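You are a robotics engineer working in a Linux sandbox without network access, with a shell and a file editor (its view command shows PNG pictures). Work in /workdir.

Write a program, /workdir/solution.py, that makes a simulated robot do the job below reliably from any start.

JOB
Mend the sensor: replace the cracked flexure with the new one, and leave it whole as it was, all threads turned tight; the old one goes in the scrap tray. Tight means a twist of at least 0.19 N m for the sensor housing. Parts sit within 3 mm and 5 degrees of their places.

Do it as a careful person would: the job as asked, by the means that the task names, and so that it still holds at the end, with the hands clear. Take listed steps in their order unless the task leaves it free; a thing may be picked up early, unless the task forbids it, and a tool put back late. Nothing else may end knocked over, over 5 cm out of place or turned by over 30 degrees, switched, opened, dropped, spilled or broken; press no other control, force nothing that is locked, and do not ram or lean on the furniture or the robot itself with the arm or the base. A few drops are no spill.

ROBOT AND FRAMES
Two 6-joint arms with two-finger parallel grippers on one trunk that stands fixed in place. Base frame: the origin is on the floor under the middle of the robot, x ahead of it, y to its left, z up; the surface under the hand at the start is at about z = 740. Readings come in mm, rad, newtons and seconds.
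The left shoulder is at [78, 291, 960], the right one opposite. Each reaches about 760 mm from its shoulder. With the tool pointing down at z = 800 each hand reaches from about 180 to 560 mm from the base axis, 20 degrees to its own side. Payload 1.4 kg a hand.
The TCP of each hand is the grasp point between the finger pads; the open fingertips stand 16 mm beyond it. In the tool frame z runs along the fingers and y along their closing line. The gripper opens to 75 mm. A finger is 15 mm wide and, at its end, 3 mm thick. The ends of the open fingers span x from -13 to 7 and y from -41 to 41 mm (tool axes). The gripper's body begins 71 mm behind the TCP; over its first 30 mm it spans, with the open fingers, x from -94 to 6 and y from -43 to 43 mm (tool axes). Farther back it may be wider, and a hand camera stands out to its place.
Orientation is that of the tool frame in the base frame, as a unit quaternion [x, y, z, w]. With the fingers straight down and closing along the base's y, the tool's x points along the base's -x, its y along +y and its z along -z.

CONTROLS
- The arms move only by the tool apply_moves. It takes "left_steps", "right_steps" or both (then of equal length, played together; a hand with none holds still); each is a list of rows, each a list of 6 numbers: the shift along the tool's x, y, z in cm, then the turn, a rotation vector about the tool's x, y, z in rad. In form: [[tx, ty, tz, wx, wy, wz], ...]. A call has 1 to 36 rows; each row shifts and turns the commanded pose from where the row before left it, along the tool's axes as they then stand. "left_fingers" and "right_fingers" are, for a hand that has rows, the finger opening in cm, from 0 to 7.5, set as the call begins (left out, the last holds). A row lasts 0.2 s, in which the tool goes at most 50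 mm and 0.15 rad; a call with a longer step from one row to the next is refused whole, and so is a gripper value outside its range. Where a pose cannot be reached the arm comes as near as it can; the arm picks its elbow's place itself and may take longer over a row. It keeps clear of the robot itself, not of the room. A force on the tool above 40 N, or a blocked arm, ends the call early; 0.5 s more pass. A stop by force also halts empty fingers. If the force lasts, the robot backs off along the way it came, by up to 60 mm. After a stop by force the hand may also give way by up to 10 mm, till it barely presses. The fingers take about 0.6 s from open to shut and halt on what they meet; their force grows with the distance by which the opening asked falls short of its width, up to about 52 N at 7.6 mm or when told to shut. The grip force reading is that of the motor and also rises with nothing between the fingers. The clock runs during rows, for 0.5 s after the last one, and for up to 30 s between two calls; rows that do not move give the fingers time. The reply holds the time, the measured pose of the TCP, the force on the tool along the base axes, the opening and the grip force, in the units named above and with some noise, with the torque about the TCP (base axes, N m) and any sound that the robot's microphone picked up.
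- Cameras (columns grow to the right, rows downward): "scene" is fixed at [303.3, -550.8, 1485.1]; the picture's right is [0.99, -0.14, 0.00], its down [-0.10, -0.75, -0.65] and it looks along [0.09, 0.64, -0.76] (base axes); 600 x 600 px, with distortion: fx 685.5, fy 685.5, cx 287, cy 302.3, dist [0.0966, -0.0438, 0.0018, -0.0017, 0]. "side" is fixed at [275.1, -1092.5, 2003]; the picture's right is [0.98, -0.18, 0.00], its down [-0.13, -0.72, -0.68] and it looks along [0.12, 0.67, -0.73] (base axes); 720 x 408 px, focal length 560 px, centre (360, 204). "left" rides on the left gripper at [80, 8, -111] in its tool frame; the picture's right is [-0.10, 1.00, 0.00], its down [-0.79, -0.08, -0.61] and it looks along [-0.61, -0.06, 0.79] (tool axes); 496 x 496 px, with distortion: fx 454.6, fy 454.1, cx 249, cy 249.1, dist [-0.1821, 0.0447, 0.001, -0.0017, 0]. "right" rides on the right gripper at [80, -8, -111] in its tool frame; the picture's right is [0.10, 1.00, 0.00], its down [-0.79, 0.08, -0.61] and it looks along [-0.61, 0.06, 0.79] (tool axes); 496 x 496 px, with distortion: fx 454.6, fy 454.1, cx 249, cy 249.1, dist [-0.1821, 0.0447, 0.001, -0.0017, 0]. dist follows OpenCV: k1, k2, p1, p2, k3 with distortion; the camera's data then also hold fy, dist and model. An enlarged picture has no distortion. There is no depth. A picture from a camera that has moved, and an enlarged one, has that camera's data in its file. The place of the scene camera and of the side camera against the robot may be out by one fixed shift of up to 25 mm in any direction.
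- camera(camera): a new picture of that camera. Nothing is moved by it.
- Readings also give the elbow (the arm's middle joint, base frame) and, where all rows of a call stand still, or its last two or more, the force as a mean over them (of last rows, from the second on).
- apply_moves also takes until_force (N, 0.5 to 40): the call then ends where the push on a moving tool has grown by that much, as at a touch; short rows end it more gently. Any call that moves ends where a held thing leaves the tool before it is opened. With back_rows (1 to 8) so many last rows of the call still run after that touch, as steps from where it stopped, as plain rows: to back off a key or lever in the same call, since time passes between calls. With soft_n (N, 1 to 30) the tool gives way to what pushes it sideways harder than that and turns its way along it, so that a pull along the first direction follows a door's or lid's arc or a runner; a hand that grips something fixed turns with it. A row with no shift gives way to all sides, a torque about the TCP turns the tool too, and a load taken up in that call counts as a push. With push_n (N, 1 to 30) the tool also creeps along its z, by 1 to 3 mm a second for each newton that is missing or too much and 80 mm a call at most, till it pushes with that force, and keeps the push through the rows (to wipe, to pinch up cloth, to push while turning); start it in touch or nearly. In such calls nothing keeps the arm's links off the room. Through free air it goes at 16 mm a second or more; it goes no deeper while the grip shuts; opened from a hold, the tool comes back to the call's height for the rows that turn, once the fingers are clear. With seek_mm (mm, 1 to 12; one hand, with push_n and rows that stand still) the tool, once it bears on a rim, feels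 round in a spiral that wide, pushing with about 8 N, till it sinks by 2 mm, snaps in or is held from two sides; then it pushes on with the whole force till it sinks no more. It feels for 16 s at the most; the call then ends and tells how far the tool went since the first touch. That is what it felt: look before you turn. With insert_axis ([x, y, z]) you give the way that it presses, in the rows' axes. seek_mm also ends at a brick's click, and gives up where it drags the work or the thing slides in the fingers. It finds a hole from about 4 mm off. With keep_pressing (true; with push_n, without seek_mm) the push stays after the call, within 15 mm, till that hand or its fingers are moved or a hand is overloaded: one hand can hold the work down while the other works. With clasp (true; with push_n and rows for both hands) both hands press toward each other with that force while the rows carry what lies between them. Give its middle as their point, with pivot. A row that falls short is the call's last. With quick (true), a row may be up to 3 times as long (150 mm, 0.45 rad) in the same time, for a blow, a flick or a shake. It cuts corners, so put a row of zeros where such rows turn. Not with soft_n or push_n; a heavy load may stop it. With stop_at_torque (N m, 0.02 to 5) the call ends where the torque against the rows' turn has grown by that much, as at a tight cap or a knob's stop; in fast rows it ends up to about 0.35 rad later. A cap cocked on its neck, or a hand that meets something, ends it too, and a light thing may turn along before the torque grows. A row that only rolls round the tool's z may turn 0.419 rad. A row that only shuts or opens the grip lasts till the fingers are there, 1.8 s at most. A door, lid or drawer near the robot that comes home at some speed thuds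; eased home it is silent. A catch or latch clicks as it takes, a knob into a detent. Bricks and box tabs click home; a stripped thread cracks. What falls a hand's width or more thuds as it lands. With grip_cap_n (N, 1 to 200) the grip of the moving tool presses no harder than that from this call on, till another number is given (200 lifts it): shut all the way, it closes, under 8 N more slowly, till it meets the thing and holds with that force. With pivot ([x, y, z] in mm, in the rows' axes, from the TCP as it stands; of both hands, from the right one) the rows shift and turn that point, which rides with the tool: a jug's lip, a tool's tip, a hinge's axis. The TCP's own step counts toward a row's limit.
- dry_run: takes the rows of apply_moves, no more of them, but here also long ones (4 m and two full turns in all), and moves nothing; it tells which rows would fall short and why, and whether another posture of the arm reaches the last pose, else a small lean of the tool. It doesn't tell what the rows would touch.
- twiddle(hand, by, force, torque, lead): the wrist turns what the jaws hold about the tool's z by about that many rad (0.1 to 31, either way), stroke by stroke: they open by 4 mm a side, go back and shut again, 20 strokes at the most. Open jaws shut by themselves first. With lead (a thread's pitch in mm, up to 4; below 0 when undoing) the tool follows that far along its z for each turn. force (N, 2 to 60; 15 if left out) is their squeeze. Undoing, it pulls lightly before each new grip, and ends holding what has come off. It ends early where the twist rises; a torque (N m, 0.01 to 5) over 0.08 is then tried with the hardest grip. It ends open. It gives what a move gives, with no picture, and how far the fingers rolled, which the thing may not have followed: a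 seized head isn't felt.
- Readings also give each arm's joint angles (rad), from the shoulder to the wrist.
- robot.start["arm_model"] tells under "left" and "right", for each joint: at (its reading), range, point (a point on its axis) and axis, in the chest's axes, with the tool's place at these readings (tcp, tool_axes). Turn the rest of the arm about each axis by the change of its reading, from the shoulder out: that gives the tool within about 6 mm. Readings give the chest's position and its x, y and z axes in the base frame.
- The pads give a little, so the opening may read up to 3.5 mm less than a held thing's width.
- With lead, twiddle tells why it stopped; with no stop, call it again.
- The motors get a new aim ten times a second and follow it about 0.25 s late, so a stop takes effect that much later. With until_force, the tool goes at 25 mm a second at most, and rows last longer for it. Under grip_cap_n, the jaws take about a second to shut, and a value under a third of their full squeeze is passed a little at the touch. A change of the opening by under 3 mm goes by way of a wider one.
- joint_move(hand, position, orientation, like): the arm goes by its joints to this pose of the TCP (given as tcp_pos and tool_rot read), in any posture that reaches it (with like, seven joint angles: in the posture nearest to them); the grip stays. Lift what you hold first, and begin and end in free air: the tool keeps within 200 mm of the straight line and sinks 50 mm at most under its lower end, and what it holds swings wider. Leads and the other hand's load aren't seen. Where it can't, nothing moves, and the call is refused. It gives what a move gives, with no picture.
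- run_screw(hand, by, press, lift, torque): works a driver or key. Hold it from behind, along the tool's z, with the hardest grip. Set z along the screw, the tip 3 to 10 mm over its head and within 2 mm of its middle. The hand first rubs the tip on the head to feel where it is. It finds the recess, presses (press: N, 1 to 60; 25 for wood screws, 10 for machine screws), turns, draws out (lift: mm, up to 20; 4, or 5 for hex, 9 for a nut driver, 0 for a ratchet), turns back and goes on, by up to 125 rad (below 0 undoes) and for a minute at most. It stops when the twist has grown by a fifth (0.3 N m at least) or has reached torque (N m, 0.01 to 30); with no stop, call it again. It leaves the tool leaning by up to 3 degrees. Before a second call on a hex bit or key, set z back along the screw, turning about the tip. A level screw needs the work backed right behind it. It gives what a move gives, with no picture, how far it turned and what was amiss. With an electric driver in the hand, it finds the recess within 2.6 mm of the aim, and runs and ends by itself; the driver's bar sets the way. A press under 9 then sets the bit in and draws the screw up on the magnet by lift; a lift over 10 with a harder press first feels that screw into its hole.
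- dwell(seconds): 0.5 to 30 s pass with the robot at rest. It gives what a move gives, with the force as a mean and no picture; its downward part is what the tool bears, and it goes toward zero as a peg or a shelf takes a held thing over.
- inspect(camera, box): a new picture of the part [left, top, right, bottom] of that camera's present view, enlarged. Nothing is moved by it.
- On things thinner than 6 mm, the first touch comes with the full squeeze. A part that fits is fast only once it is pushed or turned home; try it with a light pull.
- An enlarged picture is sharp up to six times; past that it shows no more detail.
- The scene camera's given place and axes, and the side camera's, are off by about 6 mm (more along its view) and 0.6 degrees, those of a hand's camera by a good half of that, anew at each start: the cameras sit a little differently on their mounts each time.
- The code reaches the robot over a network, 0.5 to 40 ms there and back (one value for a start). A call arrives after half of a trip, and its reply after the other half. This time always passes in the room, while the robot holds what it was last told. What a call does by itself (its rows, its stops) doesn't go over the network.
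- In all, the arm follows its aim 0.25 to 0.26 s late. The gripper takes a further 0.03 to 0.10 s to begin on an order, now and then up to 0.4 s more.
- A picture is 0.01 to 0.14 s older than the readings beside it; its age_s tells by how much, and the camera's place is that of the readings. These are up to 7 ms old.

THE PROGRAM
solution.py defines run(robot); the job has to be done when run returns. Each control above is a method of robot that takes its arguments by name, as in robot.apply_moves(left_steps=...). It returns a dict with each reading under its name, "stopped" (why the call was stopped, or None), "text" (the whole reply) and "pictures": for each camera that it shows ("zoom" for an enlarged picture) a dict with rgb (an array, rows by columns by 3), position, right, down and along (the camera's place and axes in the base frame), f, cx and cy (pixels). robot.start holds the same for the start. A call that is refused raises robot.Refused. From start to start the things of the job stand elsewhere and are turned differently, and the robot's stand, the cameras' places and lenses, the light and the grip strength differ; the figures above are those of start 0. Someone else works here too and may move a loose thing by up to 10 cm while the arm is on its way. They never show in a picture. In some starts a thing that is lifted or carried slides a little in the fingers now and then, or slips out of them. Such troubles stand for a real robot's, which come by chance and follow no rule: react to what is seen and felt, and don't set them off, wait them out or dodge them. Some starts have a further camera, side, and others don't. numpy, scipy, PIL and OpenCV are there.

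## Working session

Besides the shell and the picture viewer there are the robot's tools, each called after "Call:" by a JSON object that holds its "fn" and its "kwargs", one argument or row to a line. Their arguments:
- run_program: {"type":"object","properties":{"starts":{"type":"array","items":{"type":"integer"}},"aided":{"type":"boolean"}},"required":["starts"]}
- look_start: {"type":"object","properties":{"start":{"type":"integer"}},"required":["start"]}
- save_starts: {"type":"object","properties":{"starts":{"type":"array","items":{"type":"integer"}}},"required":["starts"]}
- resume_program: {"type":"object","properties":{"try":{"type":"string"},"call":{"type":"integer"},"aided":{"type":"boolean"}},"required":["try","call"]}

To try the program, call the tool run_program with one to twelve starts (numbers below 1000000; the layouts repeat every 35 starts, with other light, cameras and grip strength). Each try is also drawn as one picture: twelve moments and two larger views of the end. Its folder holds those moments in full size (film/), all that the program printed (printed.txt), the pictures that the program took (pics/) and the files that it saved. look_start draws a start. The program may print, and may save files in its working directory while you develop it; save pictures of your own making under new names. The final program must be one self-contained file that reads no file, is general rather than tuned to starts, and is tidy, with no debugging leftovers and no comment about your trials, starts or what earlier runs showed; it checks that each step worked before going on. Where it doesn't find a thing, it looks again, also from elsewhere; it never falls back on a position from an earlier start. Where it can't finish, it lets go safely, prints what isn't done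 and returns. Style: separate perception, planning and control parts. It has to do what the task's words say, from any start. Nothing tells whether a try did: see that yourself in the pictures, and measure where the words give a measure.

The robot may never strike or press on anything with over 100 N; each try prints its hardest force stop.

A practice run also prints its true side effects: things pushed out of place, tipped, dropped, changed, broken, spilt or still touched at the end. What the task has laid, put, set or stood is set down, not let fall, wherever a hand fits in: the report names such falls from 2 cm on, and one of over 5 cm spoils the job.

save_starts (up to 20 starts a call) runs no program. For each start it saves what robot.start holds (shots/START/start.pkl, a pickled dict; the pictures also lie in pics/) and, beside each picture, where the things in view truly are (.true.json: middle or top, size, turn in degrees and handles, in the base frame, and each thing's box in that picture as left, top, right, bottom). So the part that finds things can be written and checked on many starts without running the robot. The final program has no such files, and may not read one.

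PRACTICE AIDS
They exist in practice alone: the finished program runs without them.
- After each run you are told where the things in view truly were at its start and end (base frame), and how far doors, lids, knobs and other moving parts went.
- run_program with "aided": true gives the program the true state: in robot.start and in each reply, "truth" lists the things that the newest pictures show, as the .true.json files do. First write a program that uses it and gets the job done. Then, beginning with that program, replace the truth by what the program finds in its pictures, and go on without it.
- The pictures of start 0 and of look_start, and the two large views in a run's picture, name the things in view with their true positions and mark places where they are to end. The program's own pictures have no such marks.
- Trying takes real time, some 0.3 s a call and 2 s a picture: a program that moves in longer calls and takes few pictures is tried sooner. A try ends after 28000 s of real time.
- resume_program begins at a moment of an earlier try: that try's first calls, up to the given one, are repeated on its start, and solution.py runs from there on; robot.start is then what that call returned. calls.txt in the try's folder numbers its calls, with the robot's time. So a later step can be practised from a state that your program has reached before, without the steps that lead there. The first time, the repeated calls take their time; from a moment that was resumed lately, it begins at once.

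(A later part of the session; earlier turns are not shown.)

View /tmp/m.png

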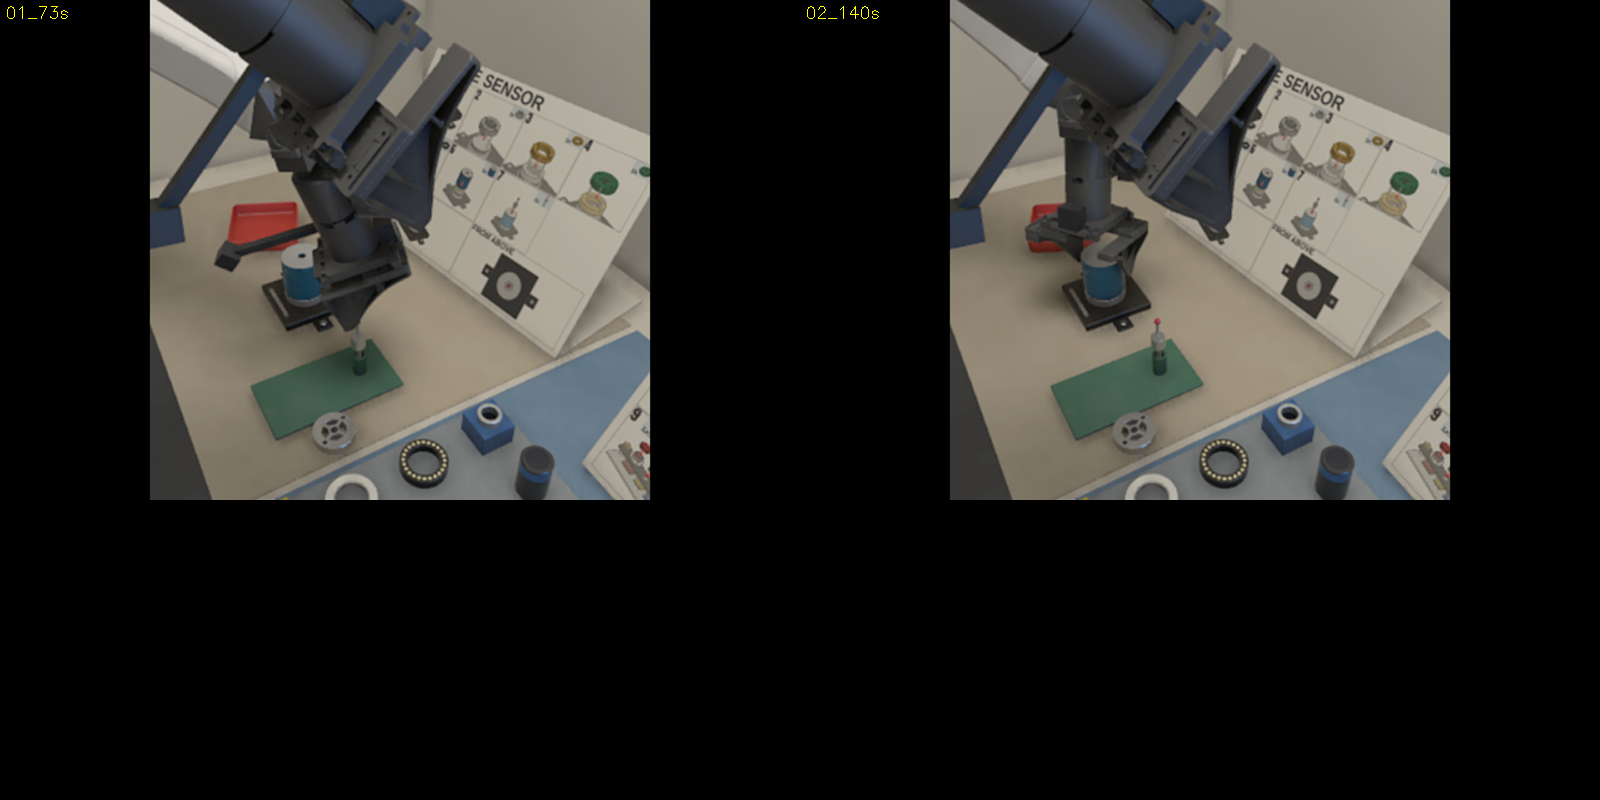

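```bash
cd /workdir; cat b.sh; wc -l src/*; cat src/a_geometry.py src/b_parts.py
```

```text
#!/bin/bash
# ./b.sh [state.pkl]  : development build;  ./b.sh final : tidy build
cd /workdir
if [ "$1" = final ]; then cat src/[a-y]_*.py | grep -v '#D$' | sed 's/  #F$//' > solution.py
else cat src/[a-z]_*.py | grep -v '#F$' > solution.py; [ -n "$1" ] && echo "RESUME = '/workdir/$1'" >> solution.py; [ -n "$INJ" ] && echo "INJECT = $INJ" >> solution.py; fi
python -m py_compile solution.py && wc -l solution.py; python -m pyflakes solution.py 2>/dev/null | head
   310 src/a_geometry.py
   129 src/b_parts.py
   533 src/c_vision.py
   187 src/d_control.py
   342 src/e_planning.py
   262 src/f_scout.py
   462 src/g_job.py
    82 src/z_debug.py
  2307 total
"""Mend the force sensor: take it apart, swap the flexure, put it together again.

Lengths are in mm, angles in rad, poses are 4 x 4 matrices. The work frame is the
robot's base frame, pinned to the sensor's base plate as the hand cameras see it.
"""
import copy
import itertools

import cv2
import numpy as np
from scipy.spatial.transform import Rotation


class Trouble(Exception):
    """A step did not work."""


class Moved(Trouble):
    """A thing is not where the plan took it to be."""


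# ======================================================================== geometry

UP = np.array([0.0, 0.0, 1.0])
MIDDLE = np.array([400.0, 0.0, 800.0])  # of the space that the hands work in


def rot(w):
    return Rotation.from_rotvec(w).as_matrix()


def rotvec(R):
    return Rotation.from_matrix(R).as_rotvec()


def pose(p=(0, 0, 0), R=np.eye(3)):
    T = np.eye(4)
    T[:3, :3], T[:3, 3] = R, p
    return T


def upright(p, yaw=0.0):
    return pose(p, rot(yaw * UP))


def inv(T):
    return pose(-T[:3, :3].T @ T[:3, 3], T[:3, :3].T)


def apply(T, points):
    return np.asarray(points, float) @ T[:3, :3].T + T[:3, 3]


def unit(v):
    return v / np.maximum(np.linalg.norm(v, axis=-1, keepdims=True), 1e-12)


def norm(v):
    return float(np.linalg.norm(v))


def wrap(angle, period=2 * np.pi):
    return (angle + period / 2) % period - period / 2


def yaw_of(T):
    return np.arctan2(-T[..., 0, 1], T[..., 1, 1])


def lean_of(T):
    return np.arccos(np.clip(T[2, 2], -1, 1))


def apart(A, B):
    """Level distance between two poses."""
    return norm(A[:2, 3] - B[:2, 3])


def raised(T, dz):
    return pose(dz * UP) @ T


def at_height(T, z):
    return raised(T, z - T[2, 3])


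def levelled(T, pivot):
    """T, set upright by a turn about its point pivot."""
    return upright(apply(T, pivot), yaw_of(T)) @ pose(-np.array(pivot, float))


def backed(T, distance):
    """The tool pose T, drawn back along the fingers."""
    return T @ pose(-distance * UP)


def spun(T, angle):
    """T, turned about its own z."""
    return T @ upright((0, 0, 0), angle)


def offset(A, B):
    """Shift and turn that lead from pose A to pose B, in the work frame's axes."""
    return np.r_[B[:3, 3] - A[:3, 3], rotvec(B[:3, :3] @ A[:3, :3].T)]


def displaced(T, d):
    T = np.array(T, float)
    T[..., :3, 3] += d[..., :3]
    T[..., :3, :3] = rot(d[..., 3:]) @ T[..., :3, :3]
    return T


def line(A, B, pace, turn=0.12):
    """Poses along the straight way from A to B, at most pace mm and turn rad apart."""
    way = offset(A, B)
    count = int(max(1, np.ceil(norm(way[:3]) / pace), np.ceil(norm(way[3:]) / turn)))
    return [displaced(A, way * k / count) for k in range(1, count + 1)]


def tool_pose(p, yaw, pitch=0.0):
    """Fingers down, closing line level; pitch leans the fingertips away from the camera."""
    return pose(p, rot(yaw * UP) @ rot([0, -pitch, 0]) @ np.diag([-1.0, 1.0, -1.0]))


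def circle(radius, count):
    a = (np.arange(count) + 0.5) * 2 * np.pi / count
    return radius * np.c_[np.cos(a), np.sin(a), 0 * a]


def slab(start, way, low, high):
    way = np.where(np.abs(way) < 1e-9, 1e-9, way)
    a, b = (low - start) / way, (high - start) / way
    return np.minimum(a, b), np.maximum(a, b)


def across(points, out, eye):
    """Normals of a level edge that are square to the line of sight; out is its normal in the level."""
    N = unit(np.cross(np.cross(UP, out), points - eye))
    return N * np.sign((N * out).sum(1))[:, None]


class Box:
    """A flat block with rounded edges."""

    def __init__(self, low, high, bevel=0.0):
        self.low, self.high, self.bevel = np.array(low, float), np.array(high, float), bevel
        self.top = self.high[2]

    def beside(self, points):
        """Level distance of points from the solid, below zero within its outline."""
        x, y = (np.maximum(self.low[k] - points[..., k], points[..., k] - self.high[k]) for k in (0, 1))
        return np.hypot(np.maximum(x, 0), np.maximum(y, 0)) + np.minimum(np.maximum(x, y), 0)

    def entry(self, eye, ways, grow=0.0):
        """Where each ray eye + t * way enters the solid (inf if it misses)."""
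        a, b = slab(eye, ways, self.low - grow, self.high + grow)
        return np.where(a.max(1) < b.min(1), a.max(1), np.inf)

    def outline(self, eye, step=2.5):
        """Points and outward normals of the outline as seen from eye."""
        low, high, points, normals = self.low + self.bevel, self.high - self.bevel, [], []
        for k, sign in itertools.product((0, 1), (-1, 1)):
            along = np.arange(self.low[1 - k] + 2, self.high[1 - k] - 1.99, step)
            P = np.zeros((len(along), 3))
            P[:, 1 - k], P[:, k] = along, high[k] if sign > 0 else low[k]
            P[:, 2] = low[2] if (eye[k] - P[0, k]) * sign > 0 else high[2]
            N = across(P, np.tile(sign * np.eye(3)[k], (len(P), 1)), eye)
            points.append(P + self.bevel * N)
            normals.append(N)
        return np.vstack(points), np.vstack(normals)


class Cylinder:
    """An upright cylinder."""

    def __init__(self, radius, low, high, xy=(0, 0)):
        self.radius, self.low, self.high, self.xy = radius, low, high, np.array(xy, float)
        self.top = high

    def shifted(self, dz):
        return type(self)(self.radius, self.low + dz, self.high + dz, self.xy)

    def hull(self, grow=0.0):
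        rim = circle(self.radius + grow, 16)
        return np.vstack([rim + [*self.xy, self.low - grow], rim + [*self.xy, self.high + grow]])

    def beside(self, points):
        return np.hypot(points[..., 0] - self.xy[0], points[..., 1] - self.xy[1]) - self.radius

    def entry(self, eye, ways, grow=0.0):
        o = eye[:2] - self.xy
        A, B = np.maximum((ways[:, :2] ** 2).sum(1), 1e-12), ways[:, :2] @ o
        D = B * B - A * (o @ o - (self.radius + grow) ** 2)
        root = np.sqrt(np.maximum(D, 0))
        a, b = slab(eye[2], ways[:, 2], self.low - grow, self.high + grow)
        a, b = np.maximum(a, (-B - root) / A), np.minimum(b, (root - B) / A)
        return np.where((D > 0) & (a < b), a, np.inf)

    def rims(self):
        """Heights of the round edges that are wide enough to be seen."""
        return (self.high - 0.2, self.low + 0.2) if self.radius > 3 else ()

    def sides(self, eye, step=2.0):
        """Points and outward normals of the two straight outlines."""
        o = eye[:2] - self.xy
        z = np.arange(self.low + 1, self.high - 0.99, step) if norm(o) > 1.05 * self.radius else np.zeros(0)
        half = np.arccos(min(1.0, self.radius / max(norm(o), 1e-9)))
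        a = np.repeat(np.arctan2(o[1], o[0]) + np.array([-half, half]), len(z))
        N = np.c_[np.cos(a), np.sin(a), 0 * a]
        return N * self.radius + np.c_[np.tile(self.xy, (len(a), 1)), np.tile(z, 2)], N


class Ball(Cylinder):
    """The ball that fills a cylinder as high as it is wide."""

    @property
    def centre(self):
        return np.r_[self.xy, self.low + self.radius]

    def entry(self, eye, ways, grow=0.0):
        t = ways @ (self.centre - eye) / (ways ** 2).sum(1)
        depth = (self.radius + grow) ** 2 - ((eye + t[:, None] * ways - self.centre) ** 2).sum(1)
        return np.where(depth > 0, t - np.sqrt(np.abs(depth) / (ways ** 2).sum(1)), np.inf)

    def rims(self):
        return ()

    def sides(self, eye, step=1.0):
        way = unit(eye - self.centre)
        level = unit(np.cross(UP + 1e-6, way))
        N = circle(1.0, int(2 * np.pi * self.radius / step)) @ np.array([level, np.cross(way, level), way])
        return self.centre + self.radius * N, N


def in_sight(points, eye, solids, grow=0.0, reach=1.0):
    """Which points no solid hides; with reach=inf, which have none behind them either."""
    free = np.ones(len(points), bool)
    for solid in solids:
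        free &= solid.entry(eye, points - eye, grow) >= reach
    return free


class Chain:
    """Kinematics of one arm."""

    def __init__(self, start, side):
        model = start["arm_model"][side]
        chest = pose(start["chest position"], np.array(start["chest axes"]).T)
        self.used = [k for k, axis in enumerate(model["axis"]) if norm(axis) > 0.5]
        self.at, self.limits = np.array(model["at"])[self.used], np.array(model["range"])[self.used]
        self.points = apply(chest, np.array(model["point"])[self.used])
        self.axes = unit(np.array(model["axis"])[self.used] @ chest[:3, :3].T)
        self.tool = chest @ pose(model["tcp"], rot(rotvec(np.array(model["tool_axes"]).T)))
        self.sense, self.shoulder = np.sign(self.axes[0, 2]), self.points[0]

    def forward(self, q):
        """Tool axes, tool place and Jacobian for each row of joint angles."""
        R, shift, axes, points = np.tile(np.eye(3), (len(q), 1, 1)), np.zeros((len(q), 3)), [], []
        for k in range(6):
            axes.append(R @ self.axes[k])
            points.append(R @ self.points[k] + shift)
            R = R @ rot((q[:, k] - self.at[k])[:, None] * self.axes[k])
            shift = points[-1] - R @ self.points[k]
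        p, axes, points = R @ self.tool[:3, 3] + shift, np.stack(axes, 1), np.stack(points, 1)
        jacobian = np.concatenate([np.cross(axes, p[:, None] - points), axes], 2).transpose(0, 2, 1)
        return R @ self.tool[:3, :3], p, jacobian

    def bearing(self, points):
        way = points - self.shoulder
        return np.arctan2(way[..., 1], way[..., 0])

    def inverse(self, poses, near=None):
        """Joint angles for each pose, and how far they miss it."""
        if near is None:
            bearing = self.bearing(poses[:, :3, 3])
            q = np.tile([0, 0.7, 1.3, 1.1, 1.57, 0], (len(poses), 1))
            q[:, 0], q[:, 5] = self.sense * bearing, self.sense * wrap(bearing - yaw_of(poses))
        else:
            q = near.copy()
        weight = np.array([1, 1, 1, 200, 200, 200.0])
        for _ in range(9 if near is None else 4):
            R, p, J = self.forward(q)
            turn = rotvec(poses[:, :3, :3] @ R.transpose(0, 2, 1))
            miss, J = np.c_[poses[:, :3, 3] - p, turn] * weight, J * weight[:, None]
            Jt = J.transpose(0, 2, 1)
            step = np.linalg.solve(Jt @ J + 30 * np.eye(6), Jt @ miss[..., None])[..., 0]
            q += step / np.maximum(1, np.abs(step).max(1, keepdims=True) / 0.4)
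            q[:, 2] = np.maximum(q[:, 2], 0.3)
        return q, np.linalg.norm(miss, axis=1)

    def between(self, A, B, pace):
        """Poses from A to B, with all joints turning evenly."""
        ends = np.array([A, B])
        first, last = self.inverse(ends, self.inverse(ends)[0])[0]
        R, p, _ = self.forward(np.linspace(first, last, int(np.abs(last - first) @ [400, 400, 300, 250, 200, 80] / pace / 1.5) + 2))
        return np.array([A, *map(pose, p[1:-1], R[1:-1]), B])

    def margin(self, q):
        """Distance of the nearest joint from its limit, or of the elbow from nearly straight."""
        low = np.where(np.arange(6) == 2, 0.4, self.limits[:, 0])
        return np.minimum(q - low, self.limits[:, 1] - q).min(1)

    def sensitivity(self, q):
        """How offsets of the joints, of the tool and of the arm's foot displace the tool."""
        R, p, J = self.forward(q)
        tool, foot = np.zeros((len(q), 6, 6)), np.tile(np.eye(6), (len(q), 1, 1))
        tool[:, :3, :3] = tool[:, 3:, 3:] = R
        foot[:, :3, 3:] = np.cross(np.eye(3), p[:, None] - MIDDLE).transpose(0, 2, 1)
        return np.concatenate([J, tool, foot], 2)


# =========================================================================== things

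TABLE = 740.0
PIN_SPACING = 19.7
PIN_TOP = 76.0
THREAD_LENGTH, LEAD = 4.6, 1.5 / (2 * np.pi)  # LEAD: the housing's rise for each rad


def round_mark(radius, z, xy=(0, 0)):
    """Points and outward normals of a level circle."""
    out = circle(1.0, int(np.clip(radius * 3, 14, 80)))
    return out * radius + [*xy, z], out


def polygon_mark(corners, z, step=1.8):
    """Points and outward normals of a level polygon whose corners go round to the left."""
    corners, points, normals = np.c_[corners, np.full(len(corners), z)], [], []
    for a, b in zip(corners, np.roll(corners, -1, 0)):
        count = max(1, int(norm(b - a) / step))
        points.append(a + (np.arange(count)[:, None] + 0.5) / count * (b - a))
        normals.append(np.tile(unit(np.cross(b - a, UP)), (count, 1)))
    return np.vstack(points), np.vstack(normals)


def joined(marks):
    return np.vstack([m[0] for m in marks]), np.vstack([m[1] for m in marks])


def rectangle(x, y, centre=(0, 0)):
    return np.array([(x, y), (-x, y), (-x, -y), (x, -y)]) + centre


class Part:
    """A part of the sensor, with its origin in the middle of its underside.

    seat is its height over the table when fitted, body the cylinder that the fingers take,
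    tip how high over the origin the fingertips end, marks the edges on the body's ends.
    """

    def __init__(self, name, seat, colour, body, marks, tip=3.0, more=(), pinned=False):
        self.name, self.seat, self.colour, self.body, self.tip, self.pinned = name, seat, colour, body, tip, pinned
        self.solids, self.marks = [body, *more], marks
        self.height, self.middle = max(solid.high for solid in self.solids), (body.low + body.high) / 2 * UP

    @property
    def prone(self):
        """The part's pose on its side, with its body over the origin and its foot towards x."""
        foot = min(self.solids, key=lambda solid: solid.low)
        slope = np.arctan2(self.body.radius - foot.radius, foot.high)
        return pose(self.body.radius * UP) @ self.tilted(slope - np.pi / 2)

    def tilted(self, angle):
        """The part's pose with its middle at the origin, turned about y."""
        return pose(R=rot([0, angle, 0])) @ pose(-self.middle)

    def overturned(self, T):
        """The pose T with top and underside changed over."""
        return T @ pose(self.middle) @ self.tilted(np.pi)


def ring(name, seat, colour, height, bore, pattern=()):
    holes = [(bore, (0, 0)), (2.65, (0, -PIN_SPACING)), (2.65, (0, PIN_SPACING))]
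    marks = [round_mark(radius, z, xy) for z in (0, height) for radius, xy in holes]
    marks += [polygon_mark(corners, height) for corners in pattern]
    return Part(name, seat, colour, Cylinder(25.15, 0, height), marks, pinned=True)


WINDOW = np.array([(7.3, 1.9), (14.6, 1.9), (10.6, 10.6), (1.9, 14.6), (1.9, 7.3)])
WINDOWS = [WINDOW @ rot(k * np.pi / 2 * UP)[:2, :2] for k in range(4)]
GAUGES = [rectangle(2, 3, centre) for centre in rectangle(10.5, 5)]

OLD = ring("cracked flexure", 32, "warm", 12, 4.45, WINDOWS)
NEW = ring("new flexure", 32, "plain", 12, 4.45, WINDOWS)
SPACER = ring("brass spacer", 44, "warm", 10, 14.0)
GAUGE = ring("gauge board", 54, "green", 12, 7.2, GAUGES)
CLAMP = ring("pressure ring", 66, "plain", 10.4, 14.0)
HOUSING = Part("housing", 24, "blue", Cylinder(29.3, 0, 58.3), [round_mark(5.6, 58.3), round_mark(26, 0)], tip=31.5)
RUBY = Ball(3.7, 84.1, 91.5)
STYLUS = Part("stylus", 36, "red", Cylinder(9, 46.4, 62), [], tip=48,
              more=[Cylinder(4, 0, 46.4), Cylinder(2, 62, 84.5), RUBY])
AS_FOUND = [OLD, SPACER, GAUGE, CLAMP, HOUSING, STYLUS]
MENDED = [NEW, SPACER, GAUGE, CLAMP, HOUSING, STYLUS]

# The base's frame lies on the table, with y through its two tabs and its two pins.
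PLATE = [Box((-50, -50, 0), (50, 50, 11.8), 0.9), Box((-11.85, 45, 0), (11.85, 72.65, 3.7), 0.6),
         Box((-11.85, -72.65, 0), (11.85, -45, 3.7), 0.6)]
PLATE_OUTLINE = [(50, -50), (50, 50), (12, 50), (12, 72.5), (-12, 72.5), (-12, 50),
                 (-50, 50), (-50, -50), (-12, -50), (-12, -72.5), (12, -72.5), (12, -50)]
COLLAR = Cylinder(29.2, 12, 24)
BOSS = Cylinder(25.5, 24, 31.6)
PINS = [Cylinder(2, 32, PIN_TOP - 2, (0, side * PIN_SPACING)) for side in (-1, 1)]

TRAY_FLOOR, TRAY_WALL = 4.0, 25.0
TRAY = [Box((-55, -55, 0), (55, 55, TRAY_FLOOR)),
        Box((-55, -55, 0), (-51, 55, TRAY_WALL)), Box((51, -55, 0), (55, 55, TRAY_WALL)),
        Box((-55, -55, 0), (55, -51, TRAY_WALL)), Box((-55, 51, 0), (55, 55, TRAY_WALL))]
SPARES = Box((-85, -45, 0), (85, 45, 6))
SOCKET, SOCKET_BORE = Cylinder(8.5, 6, 36, (45, 0)), 4.9


def stacked(parts, origin):
    """The solids and marks of parts that sit as in the sensor, measured from the height origin."""
    if HOUSING in parts:
        parts = parts[parts.index(HOUSING):]
    solids = [solid.shifted(part.seat - origin) for part in parts for solid in part.solids]
    marks = [(P + (part.seat - origin) * UP, out) for part in parts for P, out in part.marks]
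    return solids, marks


class Pile:
    """One part, or several on top of each other.

    T is the pose of the lowest (None while it is lost), depth how far the pile must rise to come free of
    what it sits in, hints the sites where it may be if lost. A fallen pile may lie anyhow.
    """

    def __init__(self, parts, T, depth=0.0, hints=(), fallen=False):
        self.parts, self.foot, self.T, self.depth = list(parts), parts[0], T, depth
        self.hints, self.fallen, self.misses = list(hints), fallen, 0
        self.solids, self.marks = stacked(self.parts, self.foot.seat)
        self.height = max(solid.high for solid in self.solids)
        self.width = 2 * self.foot.body.radius
        self.opening = min(75.0, self.width + (12 if fallen else 16))
        self.name = " + ".join(part.name for part in parts)

    def hull(self, grow=0.0):
        return np.vstack([solid.hull(grow) for solid in self.solids])
```

```bash
cd /workdir; cat src/d_control.py
```

```text
# ========================================================================= control

class Hand:
    """One arm. Its poses are the motors' readings, corrected by what its camera has shown of the base.

    A Kalman filter holds that correction as offsets of the joints, of the tool and of the arm's
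    foot, and a rest that only counts near the anchor, the reading at the last sighting.
    """

    SPREAD = np.repeat([0.03, 1.0, 0.004, 15.0, 0.02, 0.04, 1.0, 0.005], [6, 3, 3, 3, 2, 1, 3, 3])
    PLAY = spread(0.25, 0.25, 0.25, 0.0012, 0.0012, 0.0012)
    TOOL, FOOT, REST = slice(6, 12), slice(12, 18), slice(18, 24)

    def __init__(self, robot, side):
        self.robot, self.side, self.chain = robot, side, Chain(robot.start, side)
        self.error, self.doubt = np.zeros(24), np.diag(self.SPREAD ** 2)
        self.read(robot.start)
        self.aim, self.anchor, self.trim = self.reading, self.reading, np.zeros(6)
        self.mount, self.mounts = inv(self.reading) @ View(robot.start["pictures"][side]).place, []
        self.sightings = 0
        self.load = self.held = None  # the pile in the fingers, and its pose in the tool's frame
        self.blind = False  # whether the load is felt, but not recognised in the picture

    def read(self, reply):
        def value(name):
            return np.array(reply[f"{self.side}_{name}"], float)
        self.reading = pose(value("tcp_pos"), Rotation.from_quat(value("tool_rot")).as_matrix())
        self.joints, self.twist = value("joint angles")[self.chain.used], value("torque")[2]
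        self.gap = float(value("finger_gap"))
        self.reply = reply  #D

    # ---- where the tool truly is

    def nearness(self, readings):
        shift = np.linalg.norm(readings[:, :3, 3] - self.anchor[:3, 3], axis=1)
        turn = np.linalg.norm(rotvec(readings[:, :3, :3] @ self.anchor[:3, :3].T), axis=1)
        return np.exp(-(shift / 150) ** 2 - (turn / 0.7) ** 2)

    def terms(self, joints, readings):
        """How each entry of the filter displaces the tool."""
        return np.concatenate([self.chain.sensitivity(joints), self.nearness(readings)[:, None, None] * np.eye(6)], 2)

    @property
    def pose(self):
        return displaced(self.reading, self.terms(self.joints[None], self.reading[None])[0] @ self.error)

    @property
    def trunk(self):
        """The pose of the robot's own frame in the work frame."""
        shift, yaw = self.error[self.FOOT][:3], self.error[self.FOOT][5]
        return upright(shift + MIDDLE, yaw) @ pose(-MIDDLE)

    def as_read(self, poses):
        """The readings at which the tool is truly at these poses, and the joints' margin there."""
        readings, (joints, miss) = poses, self.chain.inverse(poses)
        for _ in range(2):
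            readings = displaced(poses, -self.terms(joints, readings) @ self.error)
            joints, miss = self.chain.inverse(readings, joints)
        return readings, self.chain.margin(joints) - miss / 20

    def carried_over(self):
        """The filter's state and doubt with the anchor moved here, and how that state displaces the tool."""
        keep, fresh = np.ones(24), np.zeros(24)
        keep[self.REST] = self.nearness(self.reading[None])[0]
        fresh[self.REST] = (1 - keep[self.REST] ** 2) * self.SPREAD[self.REST] ** 2
        terms = np.c_[self.chain.sensitivity(self.joints[None])[0], np.eye(6)]
        return self.error * keep, self.doubt * np.outer(keep, keep) + np.diag(fresh), terms

    def pose_doubt(self):
        _, doubt, terms = self.carried_over()
        return terms @ doubt @ terms.T + self.PLAY

    def learn(self, T, noise):
        """Take in that the tool is now truly at T, give or take the covariance noise."""
        miss, (error, doubt, terms) = offset(self.pose, T), self.carried_over()
        surprise = miss @ np.linalg.solve(self.pose_doubt() + noise, miss)
        note('  learn', self.side, miss * DEG, 'surprise', surprise, 'noise', np.sqrt(np.diag(noise)) * DEG)  #D
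        doubt[self.REST, self.REST] += np.diag(self.SPREAD[self.REST] ** 2) * np.clip(surprise / 15 - 1, 0, 10)
        gain = doubt @ terms.T @ np.linalg.inv(terms @ doubt @ terms.T + self.PLAY + noise)
        self.error, self.doubt, self.anchor = error + gain @ miss, doubt - gain @ terms @ doubt, self.reading
        self.sightings += 1

    def remount(self, mount):
        """Take in a measure of where the camera sits on the tool; the camera's own pose stays as it is."""
        self.mounts.append(mount)
        mean = displaced(self.mount, np.median([offset(self.mount, m) for m in self.mounts], 0))
        if self.sightings:
            self.error[self.TOOL] += offset(np.eye(4), self.mount @ inv(mean))
        self.mount = mean

    def look(self, picture=None):
        view = View(picture or self.robot.camera(camera=self.side)["pictures"][self.side])
        view.place = self.pose @ self.mount
        if self.gap > 73 and len(self.mounts) < 7:
            fingers = fit_mount(view, self.mount, self.gap)
            note('  mount', self.side, fingers.share, (inv(fingers.T) @ view.place)[:3, 3])  #D
            if fingers.share > 0.75:
                self.remount(inv(fingers.T) @ view.place)
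                view.place = self.pose @ self.mount
        block_gripper(view, self.pose, self.gap)
        return view

    # ---- moving

    def rows(self, start, aims):
        steps = [inv(last) @ aim for last, aim in zip([start, *aims], aims)]
        return {f"{self.side}_steps": [np.r_[step[:3, 3] / 10, rotvec(step[:3, :3])].tolist() for step in steps]}

    def play(self, aims, gap=None, **options):
        """Go through aims (poses as read). Tells whether the force or the twist asked for ended the way."""
        aims = [step for last, aim in zip([self.aim, *aims], aims) for step in line(last, aim, 45, 0.145)]
        if gap is not None:
            options[f"{self.side}_fingers"] = float(np.clip(gap, 0, 75)) / 10
        for first in range(0, len(aims), 36):
            start, part, width = self.aim, aims[first:first + 36], self.gap
            try:
                reply = self.robot.apply_moves(**self.rows(start, part), **options)
            except self.robot.Refused as refusal:
                raise Trouble(f"a move of the {self.side} hand was refused: {refusal}") from refusal
            self.read(reply)
            self.aim, stopped = part[-1], reply.get("stopped")
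            trace(self, part, options)  #D
            if stopped and "row's line" in stopped:
                self.aim = min([start, *line(start, self.aim, 0.25)], key=lambda T: norm(offset(T, self.reading)[:3]))
            elif stopped or norm(offset(self.aim, self.reading)[:3]) > 15:
                self.aim = self.reading
                if "amount asked" not in (stopped or ""):
                    raise Trouble(f"the {self.side} hand was stopped: {stopped or 'it fell short'}")
            if self.load and abs(self.gap - width) > 2.0:
                raise Trouble(f"the {self.load.name} has slipped")
            if stopped:
                return True
        return False

    def aims(self, poses):
        return list(displaced(self.as_read(np.array(poses))[0], self.trim))

    def follow(self, poses, **options):
        aims = self.aims(poses)
        return self.play([*aims, aims[-1]], **options)

    def go(self, T, pace=15.0, **options):
        aim = self.aims([T])[0]
        return self.play([*line(self.aim, aim, pace), aim], **options)

    def can_follow(self, poses):
        aims = self.aims(poses[::-1][::len(poses) // 36 + 1][::-1])
        try:
            reply = self.robot.dry_run(**self.rows(self.aim, aims))
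        except self.robot.Refused:
            return False
        if reply.get(f"{self.side} hand would fall short"): note('  DRY', reply['text'][:300])  #D
        return not reply.get(f"{self.side} hand would fall short")

    def start_afresh(self):
        """Drop the trim, and trust the reading if the command has drifted away from it."""
        lag, self.trim = offset(self.reading, self.aim), np.zeros(6)
        if norm(lag[:3]) > 6 or norm(lag[3:]) > 0.025:
            self.aim = self.reading

    def make_up(self):
        """Add to later aims the lag that the joints' friction now causes, other than in height."""
        limit = np.array([6, 6, 0, 0.04, 0.04, 0.04])
        self.trim = np.clip(offset(self.reading, self.aim), -limit, limit)

    def settle(self, T, within=0.7, height=True):
        """Work the tool to T against the joints' friction."""
        for _ in range(3):
            miss = offset(self.pose, T) * [1, 1, height, 1, 1, 1]
            if norm(miss[:2]) < within and abs(miss[2]) < within and norm(miss[3:]) < 0.015:
                break
            self.play([displaced(self.aim, miss)] * 2)
        self.make_up()

    def shift(self, dz, pace=10.0, **options):
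        """Go straight up or down from where the tool is."""
        here, there = self.as_read(np.array([self.pose, raised(self.pose, dz)]))[0]
        aim = displaced(self.aim, offset(here, there))
        return self.play([*line(self.aim, aim, pace), aim], **options)

    def open(self, gap):
        self.play([self.aim] * 3, gap)

    def close(self, force):
        self.play([self.aim] * 5, 0, grip_cap_n=force)
```

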